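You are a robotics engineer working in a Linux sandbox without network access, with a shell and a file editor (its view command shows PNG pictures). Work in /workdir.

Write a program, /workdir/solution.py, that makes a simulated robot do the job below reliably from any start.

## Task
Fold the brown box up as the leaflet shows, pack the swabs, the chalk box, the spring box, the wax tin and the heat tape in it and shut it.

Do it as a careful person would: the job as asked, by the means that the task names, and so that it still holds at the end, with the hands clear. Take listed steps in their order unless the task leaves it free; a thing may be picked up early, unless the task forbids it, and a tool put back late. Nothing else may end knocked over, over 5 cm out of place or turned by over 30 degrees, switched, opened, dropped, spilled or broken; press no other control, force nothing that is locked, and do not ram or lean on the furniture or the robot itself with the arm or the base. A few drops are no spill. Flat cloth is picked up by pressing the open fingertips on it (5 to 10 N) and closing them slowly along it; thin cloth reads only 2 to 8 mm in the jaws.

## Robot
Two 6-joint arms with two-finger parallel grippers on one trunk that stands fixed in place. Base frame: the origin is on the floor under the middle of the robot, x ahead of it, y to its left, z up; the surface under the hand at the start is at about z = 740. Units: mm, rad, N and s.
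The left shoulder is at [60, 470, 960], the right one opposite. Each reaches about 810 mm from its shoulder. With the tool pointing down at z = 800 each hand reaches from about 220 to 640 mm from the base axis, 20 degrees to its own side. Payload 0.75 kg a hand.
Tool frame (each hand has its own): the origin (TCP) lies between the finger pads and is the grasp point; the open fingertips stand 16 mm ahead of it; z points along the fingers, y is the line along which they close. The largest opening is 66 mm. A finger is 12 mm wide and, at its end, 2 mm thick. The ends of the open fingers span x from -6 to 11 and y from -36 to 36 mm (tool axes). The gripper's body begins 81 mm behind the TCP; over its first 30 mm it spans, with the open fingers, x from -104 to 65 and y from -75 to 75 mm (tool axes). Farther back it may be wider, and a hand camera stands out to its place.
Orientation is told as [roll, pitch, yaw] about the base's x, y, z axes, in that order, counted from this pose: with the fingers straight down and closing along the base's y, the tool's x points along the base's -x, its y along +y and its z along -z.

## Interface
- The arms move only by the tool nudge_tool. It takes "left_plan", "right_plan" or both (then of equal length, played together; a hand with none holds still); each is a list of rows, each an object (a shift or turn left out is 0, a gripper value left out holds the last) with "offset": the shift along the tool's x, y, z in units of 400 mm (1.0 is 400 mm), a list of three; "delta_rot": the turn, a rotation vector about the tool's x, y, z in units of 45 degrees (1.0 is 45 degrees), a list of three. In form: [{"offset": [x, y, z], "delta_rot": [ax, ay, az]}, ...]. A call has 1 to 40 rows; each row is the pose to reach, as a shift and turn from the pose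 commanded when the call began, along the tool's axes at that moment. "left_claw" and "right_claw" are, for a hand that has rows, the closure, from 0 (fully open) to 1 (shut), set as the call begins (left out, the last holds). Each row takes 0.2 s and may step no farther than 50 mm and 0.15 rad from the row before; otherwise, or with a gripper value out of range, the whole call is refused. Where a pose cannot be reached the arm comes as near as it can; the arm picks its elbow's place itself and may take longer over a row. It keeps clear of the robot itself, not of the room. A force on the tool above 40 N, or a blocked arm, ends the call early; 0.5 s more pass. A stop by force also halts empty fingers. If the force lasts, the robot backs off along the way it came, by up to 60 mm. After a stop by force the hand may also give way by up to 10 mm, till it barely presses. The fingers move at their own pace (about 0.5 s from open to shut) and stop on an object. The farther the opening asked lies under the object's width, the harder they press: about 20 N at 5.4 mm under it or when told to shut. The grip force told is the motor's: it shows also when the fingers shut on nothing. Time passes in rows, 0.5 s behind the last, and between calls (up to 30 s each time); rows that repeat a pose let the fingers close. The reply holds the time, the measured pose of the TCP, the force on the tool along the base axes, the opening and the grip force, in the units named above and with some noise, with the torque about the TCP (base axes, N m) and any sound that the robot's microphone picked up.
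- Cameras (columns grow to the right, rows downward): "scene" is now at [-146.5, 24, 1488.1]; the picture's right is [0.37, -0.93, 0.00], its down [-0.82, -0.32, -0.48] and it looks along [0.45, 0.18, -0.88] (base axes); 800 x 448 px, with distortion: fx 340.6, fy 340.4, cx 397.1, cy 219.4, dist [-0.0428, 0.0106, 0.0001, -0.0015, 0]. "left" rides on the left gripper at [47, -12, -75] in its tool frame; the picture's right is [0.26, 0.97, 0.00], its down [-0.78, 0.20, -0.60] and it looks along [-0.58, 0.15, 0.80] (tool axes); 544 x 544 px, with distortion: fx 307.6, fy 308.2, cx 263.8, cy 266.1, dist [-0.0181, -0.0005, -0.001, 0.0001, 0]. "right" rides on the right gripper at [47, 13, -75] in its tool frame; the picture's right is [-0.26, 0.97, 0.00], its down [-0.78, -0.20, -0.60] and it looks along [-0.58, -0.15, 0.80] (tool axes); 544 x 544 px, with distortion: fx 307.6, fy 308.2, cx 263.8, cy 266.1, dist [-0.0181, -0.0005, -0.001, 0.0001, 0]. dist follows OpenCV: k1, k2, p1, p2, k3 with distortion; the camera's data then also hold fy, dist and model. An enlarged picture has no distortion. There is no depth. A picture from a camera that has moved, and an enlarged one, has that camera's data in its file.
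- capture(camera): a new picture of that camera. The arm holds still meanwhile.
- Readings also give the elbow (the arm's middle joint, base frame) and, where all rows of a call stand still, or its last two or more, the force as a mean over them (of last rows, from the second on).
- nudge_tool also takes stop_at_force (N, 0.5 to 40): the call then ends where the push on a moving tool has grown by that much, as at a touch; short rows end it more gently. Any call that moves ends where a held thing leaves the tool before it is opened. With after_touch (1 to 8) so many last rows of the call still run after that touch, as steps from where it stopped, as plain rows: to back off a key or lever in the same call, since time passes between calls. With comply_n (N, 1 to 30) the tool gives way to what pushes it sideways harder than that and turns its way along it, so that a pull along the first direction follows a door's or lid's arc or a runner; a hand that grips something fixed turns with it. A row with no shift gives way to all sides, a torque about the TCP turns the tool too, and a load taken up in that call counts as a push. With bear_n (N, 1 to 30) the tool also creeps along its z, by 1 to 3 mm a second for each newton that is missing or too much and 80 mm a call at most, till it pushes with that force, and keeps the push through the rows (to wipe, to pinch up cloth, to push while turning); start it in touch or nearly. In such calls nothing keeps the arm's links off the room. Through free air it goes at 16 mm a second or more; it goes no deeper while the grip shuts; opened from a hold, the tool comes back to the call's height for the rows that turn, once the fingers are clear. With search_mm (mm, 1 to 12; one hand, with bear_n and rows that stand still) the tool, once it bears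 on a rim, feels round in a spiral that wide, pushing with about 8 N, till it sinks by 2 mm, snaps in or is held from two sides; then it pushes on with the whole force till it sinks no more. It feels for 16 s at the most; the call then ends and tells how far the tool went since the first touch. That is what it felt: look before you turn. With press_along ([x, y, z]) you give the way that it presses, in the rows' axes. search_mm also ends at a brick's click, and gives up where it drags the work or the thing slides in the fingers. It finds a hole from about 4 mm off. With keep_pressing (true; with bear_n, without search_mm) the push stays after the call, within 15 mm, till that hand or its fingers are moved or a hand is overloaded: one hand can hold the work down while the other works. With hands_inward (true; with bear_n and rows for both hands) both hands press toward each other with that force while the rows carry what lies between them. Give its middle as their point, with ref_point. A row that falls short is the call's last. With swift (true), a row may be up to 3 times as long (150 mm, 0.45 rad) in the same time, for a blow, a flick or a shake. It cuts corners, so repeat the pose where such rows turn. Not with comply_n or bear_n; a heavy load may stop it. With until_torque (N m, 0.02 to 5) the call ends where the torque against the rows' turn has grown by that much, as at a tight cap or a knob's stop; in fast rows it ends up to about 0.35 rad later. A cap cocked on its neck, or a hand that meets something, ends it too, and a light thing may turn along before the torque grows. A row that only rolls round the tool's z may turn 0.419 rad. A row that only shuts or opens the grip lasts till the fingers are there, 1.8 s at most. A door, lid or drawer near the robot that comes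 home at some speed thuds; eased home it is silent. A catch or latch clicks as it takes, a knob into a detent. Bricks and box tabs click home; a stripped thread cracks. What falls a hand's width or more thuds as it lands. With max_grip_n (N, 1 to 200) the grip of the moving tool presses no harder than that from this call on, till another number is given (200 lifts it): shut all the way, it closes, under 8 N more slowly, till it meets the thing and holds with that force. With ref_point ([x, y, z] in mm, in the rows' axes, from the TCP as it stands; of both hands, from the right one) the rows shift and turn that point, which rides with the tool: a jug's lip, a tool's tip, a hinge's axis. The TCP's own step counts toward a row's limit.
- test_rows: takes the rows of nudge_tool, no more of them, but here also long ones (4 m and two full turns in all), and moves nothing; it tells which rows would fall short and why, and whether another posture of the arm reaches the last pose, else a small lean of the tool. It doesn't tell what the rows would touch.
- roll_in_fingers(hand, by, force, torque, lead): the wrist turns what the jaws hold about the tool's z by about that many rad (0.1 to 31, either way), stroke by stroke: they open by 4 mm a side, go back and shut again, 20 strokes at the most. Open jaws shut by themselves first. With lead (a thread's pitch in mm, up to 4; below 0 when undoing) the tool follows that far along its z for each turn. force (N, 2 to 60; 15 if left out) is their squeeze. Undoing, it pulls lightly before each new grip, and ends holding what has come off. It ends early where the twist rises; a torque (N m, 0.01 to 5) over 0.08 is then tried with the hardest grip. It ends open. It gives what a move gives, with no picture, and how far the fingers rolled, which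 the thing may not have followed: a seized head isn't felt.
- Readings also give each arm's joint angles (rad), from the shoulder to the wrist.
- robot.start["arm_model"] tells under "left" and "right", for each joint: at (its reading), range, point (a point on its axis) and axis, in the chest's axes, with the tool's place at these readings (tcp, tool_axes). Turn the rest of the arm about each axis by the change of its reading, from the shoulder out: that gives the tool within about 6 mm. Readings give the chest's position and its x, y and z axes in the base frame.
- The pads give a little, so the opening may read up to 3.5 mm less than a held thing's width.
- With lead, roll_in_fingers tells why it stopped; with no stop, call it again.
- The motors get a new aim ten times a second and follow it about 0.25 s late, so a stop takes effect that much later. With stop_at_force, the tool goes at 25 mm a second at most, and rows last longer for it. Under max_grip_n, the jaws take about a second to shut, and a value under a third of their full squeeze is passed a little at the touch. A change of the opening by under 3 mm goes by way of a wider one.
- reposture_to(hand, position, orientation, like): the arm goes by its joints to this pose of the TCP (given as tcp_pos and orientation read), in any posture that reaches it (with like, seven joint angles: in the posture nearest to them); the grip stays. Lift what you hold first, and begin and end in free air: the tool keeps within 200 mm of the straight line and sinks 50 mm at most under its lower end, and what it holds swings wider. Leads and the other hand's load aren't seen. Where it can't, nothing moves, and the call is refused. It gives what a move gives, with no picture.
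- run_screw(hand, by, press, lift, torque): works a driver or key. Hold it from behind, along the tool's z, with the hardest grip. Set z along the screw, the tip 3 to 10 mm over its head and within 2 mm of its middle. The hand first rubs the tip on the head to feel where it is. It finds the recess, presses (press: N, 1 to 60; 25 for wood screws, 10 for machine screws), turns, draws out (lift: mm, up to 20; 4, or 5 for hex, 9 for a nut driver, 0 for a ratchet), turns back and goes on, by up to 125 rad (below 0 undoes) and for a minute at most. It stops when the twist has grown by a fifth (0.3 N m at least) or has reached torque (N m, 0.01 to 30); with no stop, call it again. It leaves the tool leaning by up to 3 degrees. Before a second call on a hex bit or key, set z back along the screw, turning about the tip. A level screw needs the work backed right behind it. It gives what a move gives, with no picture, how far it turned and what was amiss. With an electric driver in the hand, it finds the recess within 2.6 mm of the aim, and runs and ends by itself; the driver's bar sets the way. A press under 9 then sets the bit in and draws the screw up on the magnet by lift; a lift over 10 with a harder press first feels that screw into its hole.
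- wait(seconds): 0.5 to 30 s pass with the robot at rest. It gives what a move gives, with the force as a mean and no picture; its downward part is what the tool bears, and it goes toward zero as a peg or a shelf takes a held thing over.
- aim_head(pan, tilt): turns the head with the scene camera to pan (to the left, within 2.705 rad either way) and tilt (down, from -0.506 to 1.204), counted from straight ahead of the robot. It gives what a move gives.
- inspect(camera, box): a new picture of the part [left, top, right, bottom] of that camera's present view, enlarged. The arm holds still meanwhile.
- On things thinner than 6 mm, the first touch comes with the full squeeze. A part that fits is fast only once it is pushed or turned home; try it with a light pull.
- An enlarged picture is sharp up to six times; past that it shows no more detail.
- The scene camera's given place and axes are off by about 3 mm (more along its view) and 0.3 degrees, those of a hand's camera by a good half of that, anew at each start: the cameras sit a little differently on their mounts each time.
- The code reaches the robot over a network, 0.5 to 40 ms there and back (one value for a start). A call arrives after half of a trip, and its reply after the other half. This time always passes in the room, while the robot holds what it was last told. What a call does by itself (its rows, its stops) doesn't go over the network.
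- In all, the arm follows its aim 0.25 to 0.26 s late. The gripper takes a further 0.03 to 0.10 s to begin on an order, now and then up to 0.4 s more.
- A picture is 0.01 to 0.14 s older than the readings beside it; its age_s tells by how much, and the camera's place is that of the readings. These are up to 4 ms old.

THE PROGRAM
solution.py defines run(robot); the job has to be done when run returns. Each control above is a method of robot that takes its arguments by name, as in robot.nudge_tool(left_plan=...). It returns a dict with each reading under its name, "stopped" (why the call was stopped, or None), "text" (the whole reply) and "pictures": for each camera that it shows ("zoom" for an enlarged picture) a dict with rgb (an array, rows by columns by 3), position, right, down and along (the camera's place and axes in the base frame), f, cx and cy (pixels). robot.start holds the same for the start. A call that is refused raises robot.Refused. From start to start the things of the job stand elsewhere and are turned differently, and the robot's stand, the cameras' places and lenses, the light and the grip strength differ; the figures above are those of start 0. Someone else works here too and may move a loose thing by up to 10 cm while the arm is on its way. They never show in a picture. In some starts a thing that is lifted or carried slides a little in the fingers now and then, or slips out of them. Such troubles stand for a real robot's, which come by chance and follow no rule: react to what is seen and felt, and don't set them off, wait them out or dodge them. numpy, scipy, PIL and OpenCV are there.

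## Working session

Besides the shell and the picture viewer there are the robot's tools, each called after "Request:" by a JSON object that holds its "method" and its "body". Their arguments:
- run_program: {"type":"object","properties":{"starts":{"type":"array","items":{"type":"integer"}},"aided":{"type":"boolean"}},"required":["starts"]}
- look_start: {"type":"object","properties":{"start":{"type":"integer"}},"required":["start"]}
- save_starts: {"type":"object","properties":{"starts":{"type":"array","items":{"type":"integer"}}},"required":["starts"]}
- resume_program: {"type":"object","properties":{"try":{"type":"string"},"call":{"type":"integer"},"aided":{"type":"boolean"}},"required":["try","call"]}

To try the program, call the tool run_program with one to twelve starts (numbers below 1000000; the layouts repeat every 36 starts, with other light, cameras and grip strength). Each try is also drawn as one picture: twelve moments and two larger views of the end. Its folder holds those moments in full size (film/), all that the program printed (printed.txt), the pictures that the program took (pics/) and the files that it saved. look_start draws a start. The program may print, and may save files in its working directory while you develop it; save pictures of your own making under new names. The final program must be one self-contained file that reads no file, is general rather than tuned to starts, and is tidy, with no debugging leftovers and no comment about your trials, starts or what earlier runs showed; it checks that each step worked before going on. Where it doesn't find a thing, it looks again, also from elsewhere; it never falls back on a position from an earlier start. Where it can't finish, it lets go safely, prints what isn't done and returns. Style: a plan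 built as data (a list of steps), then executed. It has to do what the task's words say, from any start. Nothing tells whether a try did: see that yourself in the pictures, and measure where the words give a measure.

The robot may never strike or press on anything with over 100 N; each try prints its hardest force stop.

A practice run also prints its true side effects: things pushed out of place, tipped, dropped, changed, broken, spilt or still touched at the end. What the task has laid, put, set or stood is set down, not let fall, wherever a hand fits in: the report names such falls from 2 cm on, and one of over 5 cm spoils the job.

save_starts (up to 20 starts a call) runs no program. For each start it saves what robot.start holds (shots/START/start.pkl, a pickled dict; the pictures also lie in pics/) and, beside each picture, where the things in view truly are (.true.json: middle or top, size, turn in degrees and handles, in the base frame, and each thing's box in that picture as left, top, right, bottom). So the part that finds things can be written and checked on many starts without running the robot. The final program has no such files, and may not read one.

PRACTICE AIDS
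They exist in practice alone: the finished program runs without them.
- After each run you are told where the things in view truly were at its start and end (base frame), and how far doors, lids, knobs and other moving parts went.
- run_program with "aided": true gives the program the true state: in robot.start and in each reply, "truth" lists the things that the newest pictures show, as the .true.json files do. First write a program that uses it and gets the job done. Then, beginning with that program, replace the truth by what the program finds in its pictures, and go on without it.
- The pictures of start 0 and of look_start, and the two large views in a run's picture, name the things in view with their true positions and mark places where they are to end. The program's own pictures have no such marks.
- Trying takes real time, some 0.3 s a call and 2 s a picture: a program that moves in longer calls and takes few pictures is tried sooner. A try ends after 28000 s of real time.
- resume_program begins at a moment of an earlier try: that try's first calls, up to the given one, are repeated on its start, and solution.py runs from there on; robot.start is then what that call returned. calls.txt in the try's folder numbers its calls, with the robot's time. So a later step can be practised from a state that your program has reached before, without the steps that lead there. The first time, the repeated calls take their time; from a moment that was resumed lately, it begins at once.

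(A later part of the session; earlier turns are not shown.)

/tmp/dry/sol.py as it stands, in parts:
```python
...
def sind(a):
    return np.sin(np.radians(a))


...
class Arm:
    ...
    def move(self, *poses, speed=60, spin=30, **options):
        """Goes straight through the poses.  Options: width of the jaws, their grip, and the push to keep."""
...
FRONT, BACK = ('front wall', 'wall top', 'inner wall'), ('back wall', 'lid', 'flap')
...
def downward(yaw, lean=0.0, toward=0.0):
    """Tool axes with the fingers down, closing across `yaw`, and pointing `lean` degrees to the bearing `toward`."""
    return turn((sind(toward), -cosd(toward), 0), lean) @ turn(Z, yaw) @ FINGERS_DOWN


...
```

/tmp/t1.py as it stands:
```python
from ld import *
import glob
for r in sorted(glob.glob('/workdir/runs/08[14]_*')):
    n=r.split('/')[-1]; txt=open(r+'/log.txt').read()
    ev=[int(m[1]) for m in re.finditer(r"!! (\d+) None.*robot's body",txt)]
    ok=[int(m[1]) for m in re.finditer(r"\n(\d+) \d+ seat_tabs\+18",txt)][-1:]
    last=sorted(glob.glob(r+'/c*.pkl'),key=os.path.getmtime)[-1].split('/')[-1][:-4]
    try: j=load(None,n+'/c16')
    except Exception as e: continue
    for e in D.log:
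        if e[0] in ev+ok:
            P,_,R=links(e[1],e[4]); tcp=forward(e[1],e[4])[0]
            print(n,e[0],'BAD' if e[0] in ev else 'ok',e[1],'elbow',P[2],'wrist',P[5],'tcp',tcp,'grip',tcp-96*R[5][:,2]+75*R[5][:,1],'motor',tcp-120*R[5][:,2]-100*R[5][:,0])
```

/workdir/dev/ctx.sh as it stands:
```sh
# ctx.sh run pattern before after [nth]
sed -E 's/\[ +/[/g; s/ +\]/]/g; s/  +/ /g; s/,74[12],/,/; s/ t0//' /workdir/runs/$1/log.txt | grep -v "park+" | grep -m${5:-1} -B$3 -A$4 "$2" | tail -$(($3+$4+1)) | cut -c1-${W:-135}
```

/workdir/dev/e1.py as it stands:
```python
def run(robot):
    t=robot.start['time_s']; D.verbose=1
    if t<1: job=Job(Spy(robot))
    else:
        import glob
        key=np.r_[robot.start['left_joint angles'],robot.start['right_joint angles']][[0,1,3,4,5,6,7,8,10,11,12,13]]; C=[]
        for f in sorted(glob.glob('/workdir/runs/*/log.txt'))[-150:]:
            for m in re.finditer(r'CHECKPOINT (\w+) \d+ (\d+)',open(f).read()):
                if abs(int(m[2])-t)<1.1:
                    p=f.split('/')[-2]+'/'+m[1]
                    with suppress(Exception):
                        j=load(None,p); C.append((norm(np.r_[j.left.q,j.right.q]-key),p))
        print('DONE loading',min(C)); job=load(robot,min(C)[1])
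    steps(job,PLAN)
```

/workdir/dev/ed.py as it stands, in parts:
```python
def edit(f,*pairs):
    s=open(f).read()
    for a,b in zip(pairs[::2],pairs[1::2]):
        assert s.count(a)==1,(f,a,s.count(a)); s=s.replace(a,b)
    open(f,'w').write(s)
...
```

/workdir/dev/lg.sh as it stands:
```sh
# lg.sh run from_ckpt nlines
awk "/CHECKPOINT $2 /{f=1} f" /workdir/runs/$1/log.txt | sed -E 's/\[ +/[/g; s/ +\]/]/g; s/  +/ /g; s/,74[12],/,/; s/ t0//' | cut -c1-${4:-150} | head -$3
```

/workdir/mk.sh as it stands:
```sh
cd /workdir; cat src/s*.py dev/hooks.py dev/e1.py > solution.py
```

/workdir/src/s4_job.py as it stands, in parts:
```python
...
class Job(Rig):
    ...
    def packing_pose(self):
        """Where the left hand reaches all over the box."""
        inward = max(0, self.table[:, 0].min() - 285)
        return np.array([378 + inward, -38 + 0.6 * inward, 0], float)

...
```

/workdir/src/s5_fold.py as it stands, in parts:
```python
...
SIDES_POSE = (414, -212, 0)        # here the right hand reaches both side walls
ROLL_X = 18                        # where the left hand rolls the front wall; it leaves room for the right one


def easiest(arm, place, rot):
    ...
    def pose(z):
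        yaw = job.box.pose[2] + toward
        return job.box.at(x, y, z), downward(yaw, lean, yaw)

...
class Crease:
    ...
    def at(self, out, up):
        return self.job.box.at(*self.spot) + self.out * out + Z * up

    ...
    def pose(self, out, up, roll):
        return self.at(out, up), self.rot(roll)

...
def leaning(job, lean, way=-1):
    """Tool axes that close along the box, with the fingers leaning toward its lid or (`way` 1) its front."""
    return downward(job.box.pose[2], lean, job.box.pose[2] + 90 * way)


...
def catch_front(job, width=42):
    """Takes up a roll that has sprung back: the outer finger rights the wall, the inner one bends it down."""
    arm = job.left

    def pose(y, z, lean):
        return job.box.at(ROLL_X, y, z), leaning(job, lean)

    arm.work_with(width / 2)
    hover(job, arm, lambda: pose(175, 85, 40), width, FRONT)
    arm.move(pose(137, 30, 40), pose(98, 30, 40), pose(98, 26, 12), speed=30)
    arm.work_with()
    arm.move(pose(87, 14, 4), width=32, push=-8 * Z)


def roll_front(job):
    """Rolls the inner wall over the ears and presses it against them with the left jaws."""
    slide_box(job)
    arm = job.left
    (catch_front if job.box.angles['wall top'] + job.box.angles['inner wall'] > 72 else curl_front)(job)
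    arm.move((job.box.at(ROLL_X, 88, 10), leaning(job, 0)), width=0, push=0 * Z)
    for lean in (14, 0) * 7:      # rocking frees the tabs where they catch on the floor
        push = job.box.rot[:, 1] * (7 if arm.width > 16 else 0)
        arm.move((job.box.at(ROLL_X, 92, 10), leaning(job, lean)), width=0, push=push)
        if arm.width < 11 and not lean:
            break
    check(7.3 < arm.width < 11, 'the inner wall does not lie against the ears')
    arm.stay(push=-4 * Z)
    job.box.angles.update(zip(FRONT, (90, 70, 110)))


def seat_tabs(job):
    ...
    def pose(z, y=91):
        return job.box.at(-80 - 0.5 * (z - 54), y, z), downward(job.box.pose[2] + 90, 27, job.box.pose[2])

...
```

```bash
cd /workdir/dev; cat dryall.sh; which -a python python3; PYTHONPATH=. python /tmp/t1.py
```

```text
cd /workdir; for s in ${@:-$(seq 0 35)}; do echo $s; done | OMP_NUM_THREADS=1 xargs -P2 -I{} sh -c 'python3 dev/dry.py {} v >/tmp/dry{}.txt 2>/tmp/dry{}.err'
for s in ${@:-$(seq 0 35)}; do echo "$s: $(grep -E '^PLAN' /tmp/dry$s.txt | sed -E "s/PLAN (..).*\] (None|\('(.)[a-z]*', \(([0-9]+), ([0-9])).*/\1:\3\4.\5/" | tr '\n' ' ') $(grep -hE 'FAILED|dry ok' /tmp/dry$s.txt) $(grep -E 'DRY|Error' /tmp/dry$s.err | grep -v 'grip+\|slide_blank+' | cut -c1-90| uniq | head -3)"; done
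/bin/python
/bin/python3Traceback (most recent call last):
  File "/tmp/t1.py", line 1, in <module>
    from ld import *
  File "/workdir/dev/ld.py", line 6, in <module>
    exec(compile(_src,'/tmp/dry/sol.py','exec'),globals()); open('/tmp/dry/sol.py','w').write(_src)
    ~~~~^^^^^^^^^^^^^^^^^^^^^^^^^^^^^^^^^^^^^^^^^^^^^^^^^^
  File "/tmp/dry/sol.py", line 7, in <module>
    import cv2
ModuleNotFoundError: No module named 'cv2'
```

```bash
cd /workdir/dev; echo $PYTHONPATH; cp /tmp/t1.py t1x.py; python t1x.py
```

```text
081_start10 458 ok left elbow [ 217.3  254.5 1109.7] wrist [373.   41.2 967.4] tcp [385.2  30.8 768.4] grip [382.6 110.6 860.4] motor [477.6  33.1 894.3]
081_start12 310 ok left elbow [ 214.8  253.1 1110.3] wrist [367.1  39.7 964.6] tcp [378.7  39.1 765.2] grip [375.7 114.3 860.9] motor [471.5  36.  890.8]
081_start13 317 ok left elbow [ 227.5  260.6 1107.4] wrist [393.6  52.9 968.6] tcp [392.1  60.4 769. ] grip [397.6 131.6 867.7] motor [492.8  49.6 887.9]
081_start8 348 ok left elbow [ 224.9  261.1 1110.9] wrist [388.4  54.  968.2] tcp [387.5  56.  768.6] grip [391.8 129.9 865.3] motor [487.9  49.7 888. ]
081_start9 323 ok left elbow [ 220.5  253.5 1104.8] wrist [379.5  39.  968. ] tcp [393.1  32.8 768.9] grip [392.1 110.6 862.7] motor [484.4  29.4 895.6]
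084_start14 338 BAD right elbow [ 130.8 -213.5 1111. ] wrist [201.9  43.9 974.2] tcp [283.4  46.4 791.9] grip [176.   39.5 848.9] motor [227.  144.6 899.5]
084_start16 334 BAD right elbow [ 122.7 -214.  1115.4] wrist [186.4  45.8 979.8] tcp [284.   55.8 805.8] grip [172.2  43.7 852.6] motor [214.5 149.2 909.9]
084_start17 312 BAD right elbow [ 120.9 -214.8 1117.3] wrist [183.6  48.1 987. ] tcp [279.6  62.3 812.5] grip [168.5  46.8 859.9] motor [208.4 152.8 917.9]
084_start17 349 BAD right elbow [ 120.6 -212.8 1114.3] wrist [182.7  50.8 985.3] tcp [279.4  63.9 811.1] grip [168.   49.8 858.2] motor [209.1 155.3 916.4]
084_start18 297 BAD right elbow [ 122.8 -213.2 1114. ] wrist [185.8  44.5 973.8] tcp [288.3  38.6 802.6] grip [175.   33.2 846.8] motor [218.8 141.5 897.3]
084_start19 298 BAD right elbow [ 122.6 -218.2 1122.1] wrist [187.6  43.7 991. ] tcp [276.6  57.3 812.7] grip [167.3  43.2 864.6] motor [211.  148.4 921.3]
084_start19 333 BAD right elbow [ 127.  -216.2 1117.2] wrist [195.3  42.8 982.3] tcp [283.8  46.  803.2] grip [174.4  37.7 856.1] motor [221.8 143.6 908.2]
```

```bash
cd /workdir/dev; cat ed.py; cat > t1x.py <<'E'
from ed import *
edit('s5_fold',
"""    arm.move(pose(137, 30, 40), pose(98, 30, 40), pose(98, 26, 12), speed=30)
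""","""    height = max(30, 38 * sind(job.box.angles['front wall']))
    arm.move(pose(137, height, 40), pose(98, height, 40), pose(98, 26, 12), speed=30)
""",
"""    arm = job.left
    (catch_front if job.box.angles['wall top'] + job.box.angles['inner wall'] > 72 else curl_front)(job)
    arm.move((job.box.at(ROLL_X, 88, 10), leaning(job, 0)), width=0, push=0 * Z)
""","""    arm, angles = job.left, job.box.angles
    if angles['front wall'] > 75:      # only its tabs keep it that upright
        angles.update(ROLLED)
    (catch_front if angles['wall top'] + angles['inner wall'] > 72 else curl_front)(job)
    arm.move((job.box.at(ROLL_X, 88, 10), leaning(job, 0)), width=0, grip=7, push=0 * Z)
""",
"leaning(job, lean)), width=0, push=push)","leaning(job, lean)), width=0, grip=200, push=push)",
"job.box.angles.update(zip(FRONT, (90, 70, 110)))","job.box.angles.update(ROLLED)",
"""it leaves room for the right one
""","""it leaves room for the right one
ROLLED = dict(zip(FRONT, (90, 70, 110)))
""",
"""        return job.box.at(-80 - 0.5 * (z - 54), y, z), downward(job.box.pose[2] + 90, 27, job.box.pose[2])""",
"""        return job.box.at(-80 - 0.5 * (z - 54), y, z), downward(job.box.pose[2] - 55, 27, job.box.pose[2] + 35)""")
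edit('s4_job',"max(0, self.table[:, 0].min() - 285)","max(3, self.table[:, 0].min() - 285)")
E
python t1x.py; cd ..; sh mk.sh; grep -h "CHECKPOINT c12" runs/084_start15/log.txt runs/084_start19/log.txt runs/084_start17/log.txt | cut -c1-30
```

```text
def edit(f,*pairs):
    s=open(f).read()
    for a,b in zip(pairs[::2],pairs[1::2]):
        assert s.count(a)==1,(f,a,s.count(a)); s=s.replace(a,b)
    open(f,'w').write(s)
def between(f,a,b,new):
    s=open(f).read(); i=s.index(a); j=len(s) if b is None else s.index(b,i+1)
    open(f,'w').write(s[:i]+new+s[j:])
CHECKPOINT c12 271 492 B417,-2
CHECKPOINT c12 265 478 B421,-2
CHECKPOINT c12 281 509 B419,-2Traceback (most recent call last):
  File "/workdir/dev/t1x.py", line 2, in <module>
    edit('s5_fold',
    ~~~~^^^^^^^^^^^
    """    arm.move(pose(137, 30, 40), pose(98, 30, 40), pose(98, 26, 12), speed=30)
    ^^^^^^^^^^^^^^^^^^^^^^^^^^^^^^^^^^^^^^^^^^^^^^^^^^^^^^^^^^^^^^^^^^^^^^^^^^^^^^^^
    ...<18 lines>...
    """        return job.box.at(-80 - 0.5 * (z - 54), y, z), downward(job.box.pose[2] + 90, 27, job.box.pose[2])""",
    ^^^^^^^^^^^^^^^^^^^^^^^^^^^^^^^^^^^^^^^^^^^^^^^^^^^^^^^^^^^^^^^^^^^^^^^^^^^^^^^^^^^^^^^^^^^^^^^^^^^^^^^^^^^^^^^^^
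    """        return job.box.at(-80 - 0.5 * (z - 54), y, z), downward(job.box.pose[2] - 55, 27, job.box.pose[2] + 35)""")
    ^^^^^^^^^^^^^^^^^^^^^^^^^^^^^^^^^^^^^^^^^^^^^^^^^^^^^^^^^^^^^^^^^^^^^^^^^^^^^^^^^^^^^^^^^^^^^^^^^^^^^^^^^^^^^^^^^^^^^^
  File "/workdir/dev/ed.py", line 2, in edit
    s=open(f).read()
      ~~~~^^^
FileNotFoundError: [Errno 2] No such file or directory: 's5_fold'
```

```bash
cd /workdir/dev; sed -i 's|^def edit(f,\*pairs):|def P(f): return f if "." in f else "/workdir/src/"+f+".py"\ndef edit(f,*pairs):\n    f=P(f)|; s|^def between(f,a,b,new):|def between(f,a,b,new):\n    f=P(f)|' ed.py; python t1x.py; cd ..; sh mk.sh; sh dev/dryall.sh 15 19
```

```text
15: ch:l0.0 wa:l22.0 sw:l12.0 ch:l22.0 sp:. sp:. sp:l12.0 wa:l30.0 he:l0.0  dry ok 972 s 0 views DRY leaflet ['travel+4', 'fold_in+12', 'carry_out+8', 'steps+3'] 618.6860086195034
DRY leaflet ['_track1+2', 'fold_in+13', 'carry_out+8', 'steps+3'] 618.6860086195034
DRY leaflet ['fold_in+13', 'carry_out+8', 'steps+3', 'run+13'] 618.6860086195034
19: he:l0.0 sw:l12.0 ch:l22.0 sp:. sp:. sp:l22.0 wa:l30.0 he:l0.0  dry ok 952 s 0 views DRY leaflet ['travel+4', 'fold_in+12', 'carry_out+8', 'steps+3'] 618.6860086195034
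DRY leaflet ['_track1+2', 'fold_in+13', 'carry_out+8', 'steps+3'] 618.6860086195034
DRY leaflet ['fold_in+13', 'carry_out+8', 'steps+3', 'run+13'] 618.6860086195034
```

Request:
{"method": "run_program", "body": {"starts": [15,19,20,21,22,23], "aided": true}}

```text
start 15: the program ran to its end; ended at 899 s after 506 calls; force stops 0; side effects: none; picture: runs/085_start15/film.png
truly, at the start (base frame, mm): brown box middle [414.0, -278.0, 741.0], turned 175.0 degrees; swabs middle [344.0, 200.0, 750.0], turned -60.0 degrees; brown box inside top [413.0, -280.0, 743.0], turned 175.0 degrees; chalk box middle [343.0, 98.0, 749.0], turned 29.0 degrees; spring box middle [637.0, 75.0, 750.0], turned -140.0 degrees; wax tin middle [482.0, 0.0, 750.0], turned -143.0 degrees; heat tape middle [538.0, 211.0, 749.0], turned -144.0 degrees; brown box right front ear middle [295.0, -144.0, 741.0], turned to -0.0 degrees (shut 90.0, open 0.0); brown box front wall middle [424.0, -158.0, 741.0], turned to -0.0 degrees (shut 90.0, open 0.0); brown box wall top middle [427.0, -130.0, 741.0], turned to -0.0 degrees (shut 90.0, open 0.0); brown box inner wall middle [429.0, -104.0, 741.0], turned to 0.0 degrees (shut 90.0, open 0.0); brown box right side middle [283.0, -266.0, 741.0], turned to 0.0 degrees (shut 90.0, open 0.0); brown box left front ear middle [555.0, -167.0, 741.0], turned to -0.0 degrees (shut 90.0, open 0.0); brown box right back ear middle [273.0, -386.0, 741.0], turned to 0.0 degrees (shut 90.0, open 0.0); brown box left side middle [544.0, -289.0, 741.0], turned to 0.0 degrees (shut 90.0, open 0.0); brown box back wall middle [403.0, -398.0, 741.0], turned to -0.0 degrees (shut 90.0, open 0.0)
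truly, at the end (base frame, mm): brown box middle [383.0, -38.0, 741.0], turned -180.0 degrees; brown box inside top [383.0, -39.0, 743.0], turned -180.0 degrees; cross bar middle [402.0, 555.0, 749.0], turned 1.0 degrees; baby sleeve middle [421.0, 623.0, 746.0], turned -91.0 degrees; spacer block middle [575.0, 558.0, 751.0], turned -3.0 degrees; brown box back wall middle [384.0, -134.0, 766.0], turned to 90.5 degrees (shut 90.0, open 0.0)
truly, parts that move: brown box right front ear turns from 90 (shut) to 0 (open) degrees: -0 at the start, -37 to 154.8 on the way, 89.6 at the end; brown box front wall turns from 90 (shut) to 0 (open) degrees: -0 at the start, -2.3 to 90.6 on the way, 89.4 at the end; brown box wall top turns from 90 (shut) to 0 (open) degrees: -0 at the start, -0.2 to 97.9 on the way, 88.6 at the end; brown box inner wall turns from 90 (shut) to 0 (open) degrees: 0 at the start, 0 to 109 on the way, 90.5 at the end; brown box right side turns from 90 (shut) to 0 (open) degrees: 0 at the start, 0 to 150.7 on the way, 89.6 at the end; brown box left front ear turns from 90 (shut) to 0 (open) degrees: -0 at the start, -38.7 to 151.7 on the way, 89.6 at the end; brown box right back ear turns from 90 (shut) to 0 (open) degrees: 0 at the start, -37.5 to 154.4 on the way, 89.9 at the end; brown box left side turns from 90 (shut) to 0 (open) degrees: 0 at the start, 0 to 151.5 on the way, 89.9 at the end
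DONE B383,-38,741,0 t0 BW=90

start 19: the program ran to its end; ended at 861 s after 473 calls; force stops 0; side effects: none; picture: runs/085_start19/film.png
truly, at the start (base frame, mm): brown box middle [426.0, -236.0, 741.0], turned -174.0 degrees; swabs middle [351.0, 176.0, 750.0], turned 47.0 degrees; brown box inside top [427.0, -238.0, 743.0], turned -174.0 degrees; chalk box middle [576.0, 245.0, 749.0], turned 146.0 degrees; spring box middle [579.0, 54.0, 750.0], turned 82.0 degrees; wax tin middle [433.0, 281.0, 750.0], turned 83.0 degrees; heat tape middle [328.0, 60.0, 749.0], turned -132.0 degrees; brown box right front ear middle [284.0, -128.0, 741.0], turned to -0.0 degrees (shut 90.0, open 0.0); brown box wall top middle [411.0, -89.0, 741.0], turned to -0.0 degrees (shut 90.0, open 0.0); brown box inner wall middle [408.0, -62.0, 741.0], turned to 0.0 degrees (shut 90.0, open 0.0); brown box front wall middle [414.0, -116.0, 741.0], turned to -0.0 degrees (shut 90.0, open 0.0); brown box right side middle [297.0, -250.0, 741.0], turned to 0.0 degrees (shut 90.0, open 0.0); brown box left front ear middle [544.0, -101.0, 741.0], turned to -0.0 degrees (shut 90.0, open 0.0); brown box right back ear middle [309.0, -369.0, 741.0], turned to 0.0 degrees (shut 90.0, open 0.0); brown box back wall middle [439.0, -356.0, 741.0], turned to -0.0 degrees (shut 90.0, open 0.0); brown box left side middle [556.0, -222.0, 741.0], turned to 0.0 degrees (shut 90.0, open 0.0)
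truly, at the end (base frame, mm): brown box middle [370.0, -23.0, 741.0], turned -180.0 degrees; brown box inside top [370.0, -25.0, 743.0], turned -180.0 degrees; cross bar middle [402.0, 605.0, 749.0], turned 1.0 degrees; baby sleeve middle [421.0, 673.0, 746.0], turned -91.0 degrees; spacer block middle [575.0, 608.0, 751.0], turned -3.0 degrees
truly, parts that move: brown box right front ear turns from 90 (shut) to 0 (open) degrees: -0 at the start, -34 to 154.1 on the way, 89.6 at the end; brown box wall top turns from 90 (shut) to 0 (open) degrees: -0 at the start, -0.2 to 98 on the way, 85.5 at the end; brown box inner wall turns from 90 (shut) to 0 (open) degrees: 0 at the start, 0 to 108 on the way, 93.6 at the end; brown box front wall turns from 90 (shut) to 0 (open) degrees: -0 at the start, -1.2 to 90.7 on the way, 89.4 at the end; brown box right side turns from 90 (shut) to 0 (open) degrees: 0 at the start, 0 to 149.8 on the way, 89.4 at the end; brown box left front ear turns from 90 (shut) to 0 (open) degrees: -0 at the start, -35.6 to 154.7 on the way, 89.6 at the end; brown box right back ear turns from 90 (shut) to 0 (open) degrees: 0 at the start, -34.5 to 154.8 on the way, 90 at the end; brown box back wall turns from 90 (shut) to 0 (open) degrees: -0 at the start, -1.2 to 21.1 on the way, 20.8 at the end
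DONE B370,-23,741,0 t0

start 20: the program ran to its end; ended at 848 s after 461 calls; force stops 0; side effects: none; picture: runs/085_start20/film.png
truly, at the start (base frame, mm): brown box middle [414.0, -237.0, 741.0], turned 167.0 degrees; swabs middle [338.0, 201.0, 750.0], turned 6.0 degrees; brown box inside top [414.0, -239.0, 743.0], turned 167.0 degrees; chalk box middle [469.0, 29.0, 749.0], turned 27.0 degrees; spring box middle [564.0, 171.0, 750.0], turned 18.0 degrees; wax tin middle [447.0, 136.0, 750.0], turned 117.0 degrees; heat tape middle [434.0, 268.0, 749.0], turned 15.0 degrees; brown box right front ear middle [315.0, -88.0, 741.0], turned to -0.0 degrees (shut 90.0, open 0.0); brown box right side middle [287.0, -207.0, 741.0], turned to 0.0 degrees (shut 90.0, open 0.0); brown box front wall middle [442.0, -120.0, 741.0], turned to -0.0 degrees (shut 90.0, open 0.0); brown box wall top middle [448.0, -93.0, 741.0], turned to -0.0 degrees (shut 90.0, open 0.0); brown box inner wall middle [454.0, -67.0, 741.0], turned to 0.0 degrees (shut 90.0, open 0.0); brown box right back ear middle [259.0, -324.0, 741.0], turned to 0.0 degrees (shut 90.0, open 0.0); brown box back wall middle [386.0, -355.0, 741.0], turned to -0.0 degrees (shut 90.0, open 0.0); brown box left front ear middle [569.0, -148.0, 741.0], turned to -0.0 degrees (shut 90.0, open 0.0); brown box left side middle [541.0, -267.0, 741.0], turned to 0.0 degrees (shut 90.0, open 0.0)
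truly, at the end (base frame, mm): brown box middle [380.0, -28.0, 741.0], turned -177.0 degrees; brown box inside top [381.0, -30.0, 743.0], turned -177.0 degrees; cross bar middle [352.0, 605.0, 749.0], turned 1.0 degrees; spacer block middle [525.0, 608.0, 751.0], turned -3.0 degrees; baby sleeve middle [371.0, 673.0, 746.0], turned -91.0 degrees
truly, parts that move: brown box right front ear turns from 90 (shut) to 0 (open) degrees: -0 at the start, -56.6 to 153.6 on the way, 89.6 at the end; brown box right side turns from 90 (shut) to 0 (open) degrees: 0 at the start, 0 to 155.8 on the way, 89.9 at the end; brown box front wall turns from 90 (shut) to 0 (open) degrees: -0 at the start, -3.6 to 90.7 on the way, 89.4 at the end; brown box wall top turns from 90 (shut) to 0 (open) degrees: -0 at the start, -0.2 to 98.1 on the way, 90.8 at the end; brown box inner wall turns from 90 (shut) to 0 (open) degrees: 0 at the start, 0 to 108.1 on the way, 88.3 at the end; brown box right back ear turns from 90 (shut) to 0 (open) degrees: 0 at the start, -57 to 154.6 on the way, 89.9 at the end; brown box back wall turns from 90 (shut) to 0 (open) degrees: -0 at the start, -1.7 to 31 on the way, 30.7 at the end; brown box left front ear turns from 90 (shut) to 0 (open) degrees: -0 at the start, -34.5 to 151.6 on the way, 89.6 at the end
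DONE B380,-28,741,3 t0

start 21: the program ran to its end; ended at 869 s after 481 calls; force stops 0; side effects: none; picture: runs/085_start21/film.png
truly, at the start (base frame, mm): brown box middle [437.0, -242.0, 741.0], turned -163.0 degrees; swabs middle [556.0, 176.0, 750.0], turned 164.0 degrees; brown box inside top [437.0, -244.0, 743.0], turned -163.0 degrees; chalk box middle [450.0, 39.0, 749.0], turned -87.0 degrees; spring box middle [582.0, 45.0, 750.0], turned -154.0 degrees; wax tin middle [272.0, 111.0, 750.0], turned -15.0 degrees; heat tape middle [361.0, 213.0, 749.0], turned -137.0 degrees; brown box right front ear middle [276.0, -164.0, 741.0], turned to -0.0 degrees (shut 90.0, open 0.0); brown box front wall middle [401.0, -127.0, 741.0], turned to -0.0 degrees (shut 90.0, open 0.0); brown box wall top middle [393.0, -101.0, 741.0], turned to -0.0 degrees (shut 90.0, open 0.0); brown box inner wall middle [385.0, -75.0, 741.0], turned to 0.0 degrees (shut 90.0, open 0.0); brown box right side middle [312.0, -281.0, 741.0], turned to 0.0 degrees (shut 90.0, open 0.0); brown box left front ear middle [525.0, -87.0, 741.0], turned to -0.0 degrees (shut 90.0, open 0.0); brown box left side middle [562.0, -203.0, 741.0], turned to 0.0 degrees (shut 90.0, open 0.0); brown box right back ear middle [348.0, -396.0, 741.0], turned to 0.0 degrees (shut 90.0, open 0.0); brown box back wall middle [473.0, -358.0, 741.0], turned to -0.0 degrees (shut 90.0, open 0.0)
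truly, at the end (base frame, mm): brown box middle [375.0, -16.0, 741.0], turned -179.0 degrees; brown box inside top [375.0, -17.0, 743.0], turned -179.0 degrees; cross bar middle [352.0, 605.0, 749.0], turned 1.0 degrees; spacer block middle [525.0, 608.0, 751.0], turned -3.0 degrees; baby sleeve middle [371.0, 673.0, 746.0], turned -91.0 degrees
truly, parts that move: brown box right front ear turns from 90 (shut) to 0 (open) degrees: -0 at the start, -43.3 to 154.3 on the way, 89.6 at the end; brown box front wall turns from 90 (shut) to 0 (open) degrees: -0 at the start, -0.7 to 90.7 on the way, 89.4 at the end; brown box wall top turns from 90 (shut) to 0 (open) degrees: -0 at the start, -0.2 to 97.9 on the way, 92.5 at the end; brown box inner wall turns from 90 (shut) to 0 (open) degrees: 0 at the start, 0 to 109 on the way, 86.6 at the end; brown box right side turns from 90 (shut) to 0 (open) degrees: 0 at the start, 0 to 152.4 on the way, 89.7 at the end; brown box left front ear turns from 90 (shut) to 0 (open) degrees: -0 at the start, -34 to 151 on the way, 89.6 at the end; brown box left side turns from 90 (shut) to 0 (open) degrees: 0 at the start, 0 to 150.2 on the way, 89.9 at the end; brown box right back ear turns from 90 (shut) to 0 (open) degrees: 0 at the start, -43.8 to 155.2 on the way, 89.9 at the end
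DONE B375,-16,741,1 t0

start 22: the program ran to its end; ended at 785 s after 465 calls; force stops 1, the hardest at 40 N; side effects: none; picture: runs/085_start22/film.png
truly, at the start (base frame, mm): brown box middle [547.0, -291.0, 741.0], turned -177.0 degrees; swabs middle [359.0, -3.0, 750.0], turned -63.0 degrees; brown box inside top [547.0, -293.0, 743.0], turned -177.0 degrees; chalk box middle [537.0, 205.0, 749.0], turned -123.0 degrees; spring box middle [558.0, -19.0, 750.0], turned -86.0 degrees; wax tin middle [419.0, 100.0, 750.0], turned 165.0 degrees; heat tape middle [644.0, 157.0, 749.0], turned 32.0 degrees; brown box right front ear middle [409.0, -177.0, 741.0], turned to -0.0 degrees (shut 90.0, open 0.0); brown box right side middle [416.0, -299.0, 741.0], turned to 0.0 degrees (shut 90.0, open 0.0); brown box front wall middle [539.0, -171.0, 741.0], turned to -0.0 degrees (shut 90.0, open 0.0); brown box right back ear middle [424.0, -419.0, 741.0], turned to 0.0 degrees (shut 90.0, open 0.0); brown box wall top middle [538.0, -144.0, 741.0], turned to -0.0 degrees (shut 90.0, open 0.0); brown box inner wall middle [536.0, -117.0, 741.0], turned to 0.0 degrees (shut 90.0, open 0.0); brown box back wall middle [554.0, -412.0, 741.0], turned to -0.0 degrees (shut 90.0, open 0.0); brown box left front ear middle [669.0, -161.0, 741.0], turned to -0.0 degrees (shut 90.0, open 0.0); brown box left side middle [677.0, -284.0, 741.0], turned to 0.0 degrees (shut 90.0, open 0.0)
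truly, at the end (base frame, mm): brown box middle [402.0, -16.0, 741.0], turned -179.0 degrees; swabs middle [352.0, 184.0, 750.0], turned -119.0 degrees; brown box inside top [402.0, -18.0, 743.0], turned -179.0 degrees; chalk box middle [537.0, 205.0, 749.0], turned -123.0 degrees; spring box middle [588.0, 97.0, 750.0], turned -34.0 degrees; wax tin middle [371.0, 269.0, 750.0], turned 132.0 degrees; heat tape middle [644.0, 157.0, 749.0], turned 32.0 degrees; brown box lid flap middle [408.0, -333.0, 862.0], turned to 1.1 degrees (shut 90.0, open 0.0); cross bar middle [452.0, 555.0, 749.0], turned 1.0 degrees; brown box lid middle [406.0, -235.0, 809.0], turned to -2.1 degrees (shut 90.0, open 0.0); brown box right lid wing middle [285.0, -240.0, 811.0], turned to 0.0 degrees (shut 90.0, open 0.0); baby sleeve middle [471.0, 623.0, 746.0], turned -91.0 degrees; brown box left lid wing middle [527.0, -235.0, 811.0], turned to 0.3 degrees (shut 90.0, open 0.0); spacer block middle [625.0, 558.0, 751.0], turned -3.0 degrees
truly, parts that move: brown box right front ear turns from 90 (shut) to 0 (open) degrees: -0 at the start, -40.3 to 153.1 on the way, 89.6 at the end; brown box right side turns from 90 (shut) to 0 (open) degrees: 0 at the start, -0.9 to 151.5 on the way, 90.1 at the end; brown box front wall turns from 90 (shut) to 0 (open) degrees: -0 at the start, -4.4 to 90.7 on the way, 89.4 at the end; brown box right back ear turns from 90 (shut) to 0 (open) degrees: 0 at the start, -40.8 to 154.4 on the way, 89.9 at the end; brown box wall top turns from 90 (shut) to 0 (open) degrees: -0 at the start, -0.2 to 97.9 on the way, 83.2 at the end; brown box inner wall turns from 90 (shut) to 0 (open) degrees: 0 at the start, 0 to 108.6 on the way, 95.9 at the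 end; brown box back wall turns from 90 (shut) to 0 (open) degrees: -0 at the start, -1.6 to 31.7 on the way, 31.7 at the end; brown box left front ear turns from 90 (shut) to 0 (open) degrees: -0 at the start, -35.4 to 147.8 on the way, 89.6 at the end
Could not roll it over: a move ended early: stopped in row 2 (right hand): the force on the tool passed its limit at 40 N (the readings are from after
Could not fold in the far wing: the right hand cannot reach [ 571. -323.  895.].
Could not fold in the far wing: the right hand cannot reach [ 569. -328.  891.].
Could not fold in the far wing: the right hand cannot reach [ 569. -331.  887.].
Could not fold in the far wing: the right hand cannot reach [ 569. -334.  883.].
FAILED 15 fold in the far wing B403,-18,741,1 t0 nS=90 fS=90 FW=90 WT=84 IW=97 nF=90 fF=90 nB=90 fB=90

start 23: the program ran to its end; ended at 916 s after 509 calls; force stops 0; side effects: none; picture: runs/085_start23/film.png
truly, at the start (base frame, mm): brown box middle [437.0, -215.0, 741.0], turned -172.0 degrees; swabs middle [480.0, 182.0, 750.0], turned 115.0 degrees; brown box inside top [438.0, -217.0, 743.0], turned -172.0 degrees; chalk box middle [384.0, 276.0, 749.0], turned -116.0 degrees; spring box middle [562.0, 44.0, 750.0], turned -142.0 degrees; wax tin middle [440.0, 73.0, 750.0], turned 112.0 degrees; heat tape middle [288.0, 33.0, 749.0], turned 78.0 degrees; brown box right front ear middle [290.0, -113.0, 741.0], turned to -0.0 degrees (shut 90.0, open 0.0); brown box front wall middle [420.0, -96.0, 741.0], turned to -0.0 degrees (shut 90.0, open 0.0); brown box wall top middle [416.0, -69.0, 741.0], turned to -0.0 degrees (shut 90.0, open 0.0); brown box right side middle [308.0, -234.0, 741.0], turned to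 0.0 degrees (shut 90.0, open 0.0); brown box inner wall middle [412.0, -42.0, 741.0], turned to 0.0 degrees (shut 90.0, open 0.0); brown box left front ear middle [549.0, -75.0, 741.0], turned to -0.0 degrees (shut 90.0, open 0.0); brown box right back ear middle [326.0, -353.0, 741.0], turned to 0.0 degrees (shut 90.0, open 0.0); brown box back wall middle [455.0, -335.0, 741.0], turned to -0.0 degrees (shut 90.0, open 0.0); brown box left side middle [567.0, -196.0, 741.0], turned to 0.0 degrees (shut 90.0, open 0.0)
truly, at the end (base frame, mm): brown box middle [384.0, -25.0, 741.0], turned 179.0 degrees; brown box inside top [384.0, -27.0, 743.0], turned 179.0 degrees; cross bar middle [352.0, 605.0, 749.0], turned 1.0 degrees; spacer block middle [525.0, 608.0, 751.0], turned -3.0 degrees; baby sleeve middle [371.0, 673.0, 746.0], turned -91.0 degrees
truly, parts that move: brown box right front ear turns from 90 (shut) to 0 (open) degrees: -0 at the start, -49.8 to 154.3 on the way, 89.6 at the end; brown box front wall turns from 90 (shut) to 0 (open) degrees: -0 at the start, -2.7 to 90.6 on the way, 89.4 at the end; brown box wall top turns from 90 (shut) to 0 (open) degrees: -0 at the start, -0.2 to 98 on the way, 89.6 at the end; brown box right side turns from 90 (shut) to 0 (open) degrees: 0 at the start, 0 to 153.7 on the way, 89.8 at the end; brown box inner wall turns from 90 (shut) to 0 (open) degrees: 0 at the start, 0 to 109.1 on the way, 89.6 at the end; brown box left front ear turns from 90 (shut) to 0 (open) degrees: -0 at the start, -33.9 to 150.2 on the way, 89.6 at the end; brown box right back ear turns from 90 (shut) to 0 (open) degrees: 0 at the start, -50.3 to 155.1 on the way, 90 at the end; brown box back wall turns from 90 (shut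) to 0 (open) degrees: -0 at the start, -0.8 to 29.6 on the way, 29.2 at the end
DONE B384,-25,741,-1 t0
```

```bash
cd /workdir; cat src/s6_lid.py; sh dev/ctx.sh 085_start22 "passed its limit" 8 3 | cut -c1-170;  sh dev/lg.sh 085_start22 c15 12 170
```

```text
# ---------------------------------------------------------------- the lid

def hold_front(job):
    """The left jaws take the finished front wall, draw the box to its place by it and hold it down there."""
    arm = job.left

    def pose(z):
        return job.box.at(0, 93.2, z), leaning(job, 0)

    if not arm.push.any():
        arm.work_with()
        hover(job, arm, lambda: pose(85), width=30)
        arm.approach(pose(8))
        arm.stay(width=0)
        check(5 < arm.width < 12, 'the front wall is not between the jaws')
        job.box.pose = job.packing_pose
        arm.approach(pose(10))
        arm.move(pose(8), push=-10 * Z)


def release_front(job):
    """The left hand lets go of the front wall."""
    arm = job.left
    if arm.push.any():
        arm.shift(2 * Z, push=0 * Z)
        arm.stay(width=26)
        lift_off(arm, 100)


def restore_place(job):
    """Draws the box back to where it is packed, if it has been moved."""
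    if norm((job.box.pose - job.packing_pose) * (1, 1, 2)) > 14:
        hold_front(job)
        release_front(job)


def raise_back(job):
    """The left hand tilts the box forward; a right finger goes under the lid and takes it and the back wall up."""
    arm, holder = job.right, job.left

    def tilt(angle, push):
        job.box.angles['floor'] = angle
        rot, shift = job.box.frames()['floor']
        holder.move((rot @ (0, 93.2, 8) + shift, leaning(job, angle)), spin=10, push=push)

    hold_front(job)
    if job.box.angles['back wall'] > 18:
        return
    arm.work_with(-OPEN / 2)
    hover(job, arm, lambda: (job.box.at(0, -420, 70), leaning(job, 56, 1)))
    try:
        tilt(10, 0 * Z)
        job.track(arm, ('floor', 'back wall'))
        place, rot = on_finger(job, BACK, [job.box.angles[name] for name in BACK])
        check(place[2] > TABLE + 16, 'the lid does not come off the table')
        arm.approach((place - 12 * Z - 70 * job.box.rot[:, 1], rot))
        arm.move((place - 12 * Z, rot), (place, rot), speed=45)
        tilt(0, -12 * Z)
    finally:
        job.box.angles['floor'] = 0
    arm.move(*[on_finger(job, BACK, (back, min(back, 14), 0)) for back in range(10, 91, 5)], speed=110)
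    job.wait(2)
    arm.move(*[on_finger(job, BACK, (back, 0, 0)) for back in range(90, 19, -5)], speed=140)
    arm.shift(20 * Z - 50 * job.box.rot[:, 1], speed=80)
    job.box.angles.update({'back wall': 30, 'lid': 2})
    job.track(arm, BACK, BACK[:1])
    check(job.box.angles['back wall'] > 18, 'the back wall does not stay up')


def fold_in(job, name, spot, pointing, over, least):
    """Takes a panel of the raised lid at a spot, the fingers pointing along it, and turns it in to the angle `over`."""
    arm, rest = job.right, 0.57 * over

    def pose(angle, back=0):
        rot, shift = job.box.bent(name, angle).frames()[name]
        along = rot @ (cosd(pointing), sind(pointing), 0)
        return rot @ np.r_[spot, CARD / 2] + shift - back * along, frame(along, cosd(pointing) * rot[:, 2])

    hold_front(job)
    arm.work_with()
    start = max(job.box.angles[name], 20)
    arm.travel(*pose(start, 70), width=OPEN)
    job.track(arm, BACK, BACK[:1])
    arm.approach(pose(start, 50), pose(start), width=40)
    arm.stay(width=0)
    check(arm.width > 1, f'the {name} is not between the jaws')
    arm.move(*[pose(angle) for angle in np.linspace(start, over, 12)], spin=42)
    job.wait(6)
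    check(arm.width > 1, f'the {name} has slipped from the jaws')
    arm.move(*[pose(angle) for angle in np.linspace(over - 10, rest, 5)], spin=42)
    job.box.angles[name] = rest
    arm.stay(width=30)
    arm.move(pose(rest, 110), speed=90)
    job.track(arm, (*BACK, name), BACK[:1])
    check(job.box.angles[name] > least, f'the {name} springs back too far')


def flatten_flap(job):
    """The jaws slide over the lid's edge, which turns the flap on toward the lid, and press the two flat together."""
    arm = job.right

    def pose(depth, height):
        rot, shift = job.box.frames()['lid']
        return rot @ (0, depth - 327.5, height) + shift, frame(rot @ (cosd(70), sind(70), 0), rot[:, 2])

    hold_front(job)
    arm.work_with()
    arm.shift(-100 * job.box.rot[:, 1], speed=120)
    arm.travel(*pose(-70, 8), width=50)
    job.track(arm, BACK, BACK[:1])
    arm.approach(pose(-16, 8), width=36)
    arm.move(pose(9, 8), speed=30)
    arm.move(pose(19, 5), width=22, speed=20)
    arm.stay(width=0)
    job.wait(2)
    flat = arm.width < 8
    arm.stay(width=26)
    arm.move(pose(-70, 8))
    check(flat, 'the flap has not been pressed against the lid')
    job.box.angles['flap'] = 100
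    arm.stay(width=50)
    job.track(arm, BACK, BACK[:1])


def from_front(job, y, z):
    """The left hand's pose with both fingertips side by side along the front wall, pointing in over it."""
    yaw = job.box.pose[2]
    return job.box.at(0, y, z), downward(yaw + 90, 42, yaw - 90)


def shut_lid(job):
    """One right finger swings the lid over and presses it home; the left hand holds the box till the wings are in.

    The far wing and the flap go in by themselves.  The other finger tucks in the near wing, whose spring
    against the side wall then keeps the lid shut.
    """
    arm, holder = job.right, job.left
    restore_place(job)
    holder.work_with()
    hover(job, holder, lambda: from_front(job, 110, 100), unsure=BACK[:2])
    back, lid = job.box.angles['back wall'], job.box.angles['lid']
    inward, start = job.box.rot[:, 0], back + lid

    def on_lid(total, aside, tilt):
        bend = max(total - 90, lid + np.clip((total - start) / 3, 0, max(0, 20 - lid)))
        place, rot = on_edge(job, BACK[:2], (total - bend, bend), np.clip(104 - total, 42, 40 + total), 40, 15)
        across = job.box.rot @ (-cosd(tilt), sind(tilt) * sind(total), sind(tilt) * cosd(total))
        return place - aside * inward, frame(rot[:, 2] - across * (across @ rot[:, 2]), across)

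    holder.press(*from_front(job, 86, 54), 24)
    holder.stay(push=-17 * Z)
    arm.work_with(-OPEN / 2)
    way = [on_lid(total, 66, np.interp(total, (45, 95), (18, 27)))
           for total in np.linspace(start - 8, max(start, 100), 14)]
    arm.travel(way[0][0] - 80 * way[0][1][:, 2], way[0][1], width=OPEN)
    arm.approach(way[0])
    arm.move(*way[1:], speed=100)
    arm.move(*[on_lid(total, aside, 27) for total, aside in ((112, 56), (121, 41), (130, 41), (138, 41), (146, 41))],
             speed=35, push=4 * inward)
    check(norm(arm.pose[0] - arm.aim[0]) < 14, 'the wings do not go inside the side walls')
    arm.move(on_lid(147, 48, -6), push=0 * Z)
    holder.move(from_front(job, 92, 62), from_front(job, 140, 100), push=0 * Z)
    for totals in ((155, 164, 173), (177, 180)):
        arm.move(*[on_lid(total, 48, -6) for total in totals], speed=35, push=-4 * Z)
        check(arm.pose[0][2] < arm.aim[0][2] + 9, 'the flap does not go inside the front wall')
    job.wait(8)
    arm.move(on_lid(170, 48, -6), on_lid(150, 48, -6), push=0 * Z)
    job.box.angles.update({'back wall': 90, 'lid': 90, 'near wing': 88, 'far wing': 88})
    job.park(arm)
    job.track(holder, unknown=BACK[:2])
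    check(job.box.angles['back wall'] + job.box.angles['lid'] > 175, 'the lid does not stay shut')
    job.park(holder)
338 582 lean+4 r e [-0.1 -0. -0.2] z6.0 w 35.6 F [2 2 16] B408,-21,2 
339 584 hover+3 l e [-1.1 1.3 0.4] z100.4 w 49.9 F [0 1 -4] o16 B408,-21,2 
341 584 track [408.6 -26.2 1.6] fw=41/42 wt=3/1 iw=-1/1 [206 5] [12 1] | B408,-21,2 
342 587 curl_front+13 l e [-0.3 0.9 -0.3] z50.6 w 49.9 F [0 1 4] o16 B408,-21,2 
343 590 curl_front+14 l e [-1.9 2.2 -0.9] z82.7 w 49.5 F [-10 10 2] o16 B408,-21,2 FW=90 WT=9 IW=7 fF=90
344 593 curl_front+15 l e [-0.4 -0.7 1.2] z44.0 w 49.7 F [-8 11 7] o17 B408,-21,2 WT=90 IW=12 nF=94 fF=95
345 595 curl_front+17 l e [-4.3 -3.1 -2.9] z11.4 w 50.8 F [-6 3 5] o16 B408,-21,2 WT=98 IW=58 nF=91 fF=91
346 597 roll_front+7 l e [-3.7 -3.7 3.] z13.0 w 34.5 F [-10 8 4] o17 B408,-21,2 FW=89 IW=52 nF=90 fF=90
!! 347 stopped in row 2 (right hand): the force on the tool passed its limit at 40 N (the reading []
347 598 roll_front+10 l e [0. 0. 0.] z16.3 w 17.5 F [-13 14 3] B410,-22,743,2 t1 WT=81 IW=85
Could not roll it over: a move ended early: stopped in row 2 (right hand): the force on the tool passed its limit at 40 N (the readings
348 599 draw_back+5 l e [-7.9 7. -4.] z15.3 w 8.3 F [5 -6 -2] B404,-20,3 fS=90 FW=90 WT=72 IW=109
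CHECKPOINT c15 401 684 B403,-17,2 nS=90 fS=90 FW=90 WT=83 IW=97 nF=90 fF=90
Could not fold in the far wing: the right hand cannot reach [571. -323. 895.].
402 686 draw_back+5 r e [-0.2 -0.2 -0.4] z126.0 w 66.0 F [1 0 -8] o16 B403,-17,2 
403 688 draw_back+8 r e [-1.5 0.9 -0.6] z169.1 w 66.0 F [0 1 -7] o16 B403,-17,2 
404 689 draw_back+5 l e [-1. -0.6 -0.4] z11.2 w 8.3 F [8 -9 -7] B403,-18,744,2 
405 690 draw_back+7 l e [-0.6 -1.4 1.3] z12.9 w 40.2 F [-1 1 -6] B403,-17,2 
406 693 draw_back+8 l e [-2.5 -0.2 -1.1] z80.5 w 40.2 F [1 -1 -6] B403,-17,2 
407 694 park+3 l e [-3. -0.5 0.3] z131.4 w 40.2 F [2 -4 -7] B403,-17,2 
408 698 park+5 l e [0. 1.1 -0.9] z301.1 w 40.2 F [9 0 2] B403,-17,2 BW=32
409 700 park+5 r e [-0.7 0.1 -1.6] z297.6 w 66.0 F [1 0 -6] B403,-17,2 
410 700 track [402.7 -22.5 0.9] bw=33/nan l=-3/-2 f=2/1 fw=1/0 [345 12] | B403,-17,2 
411 705 hover+3 l e [-2.2 0.8 -1.1] z83.9 w 30.1 F [-9 10 1] B403,-17,2 
```

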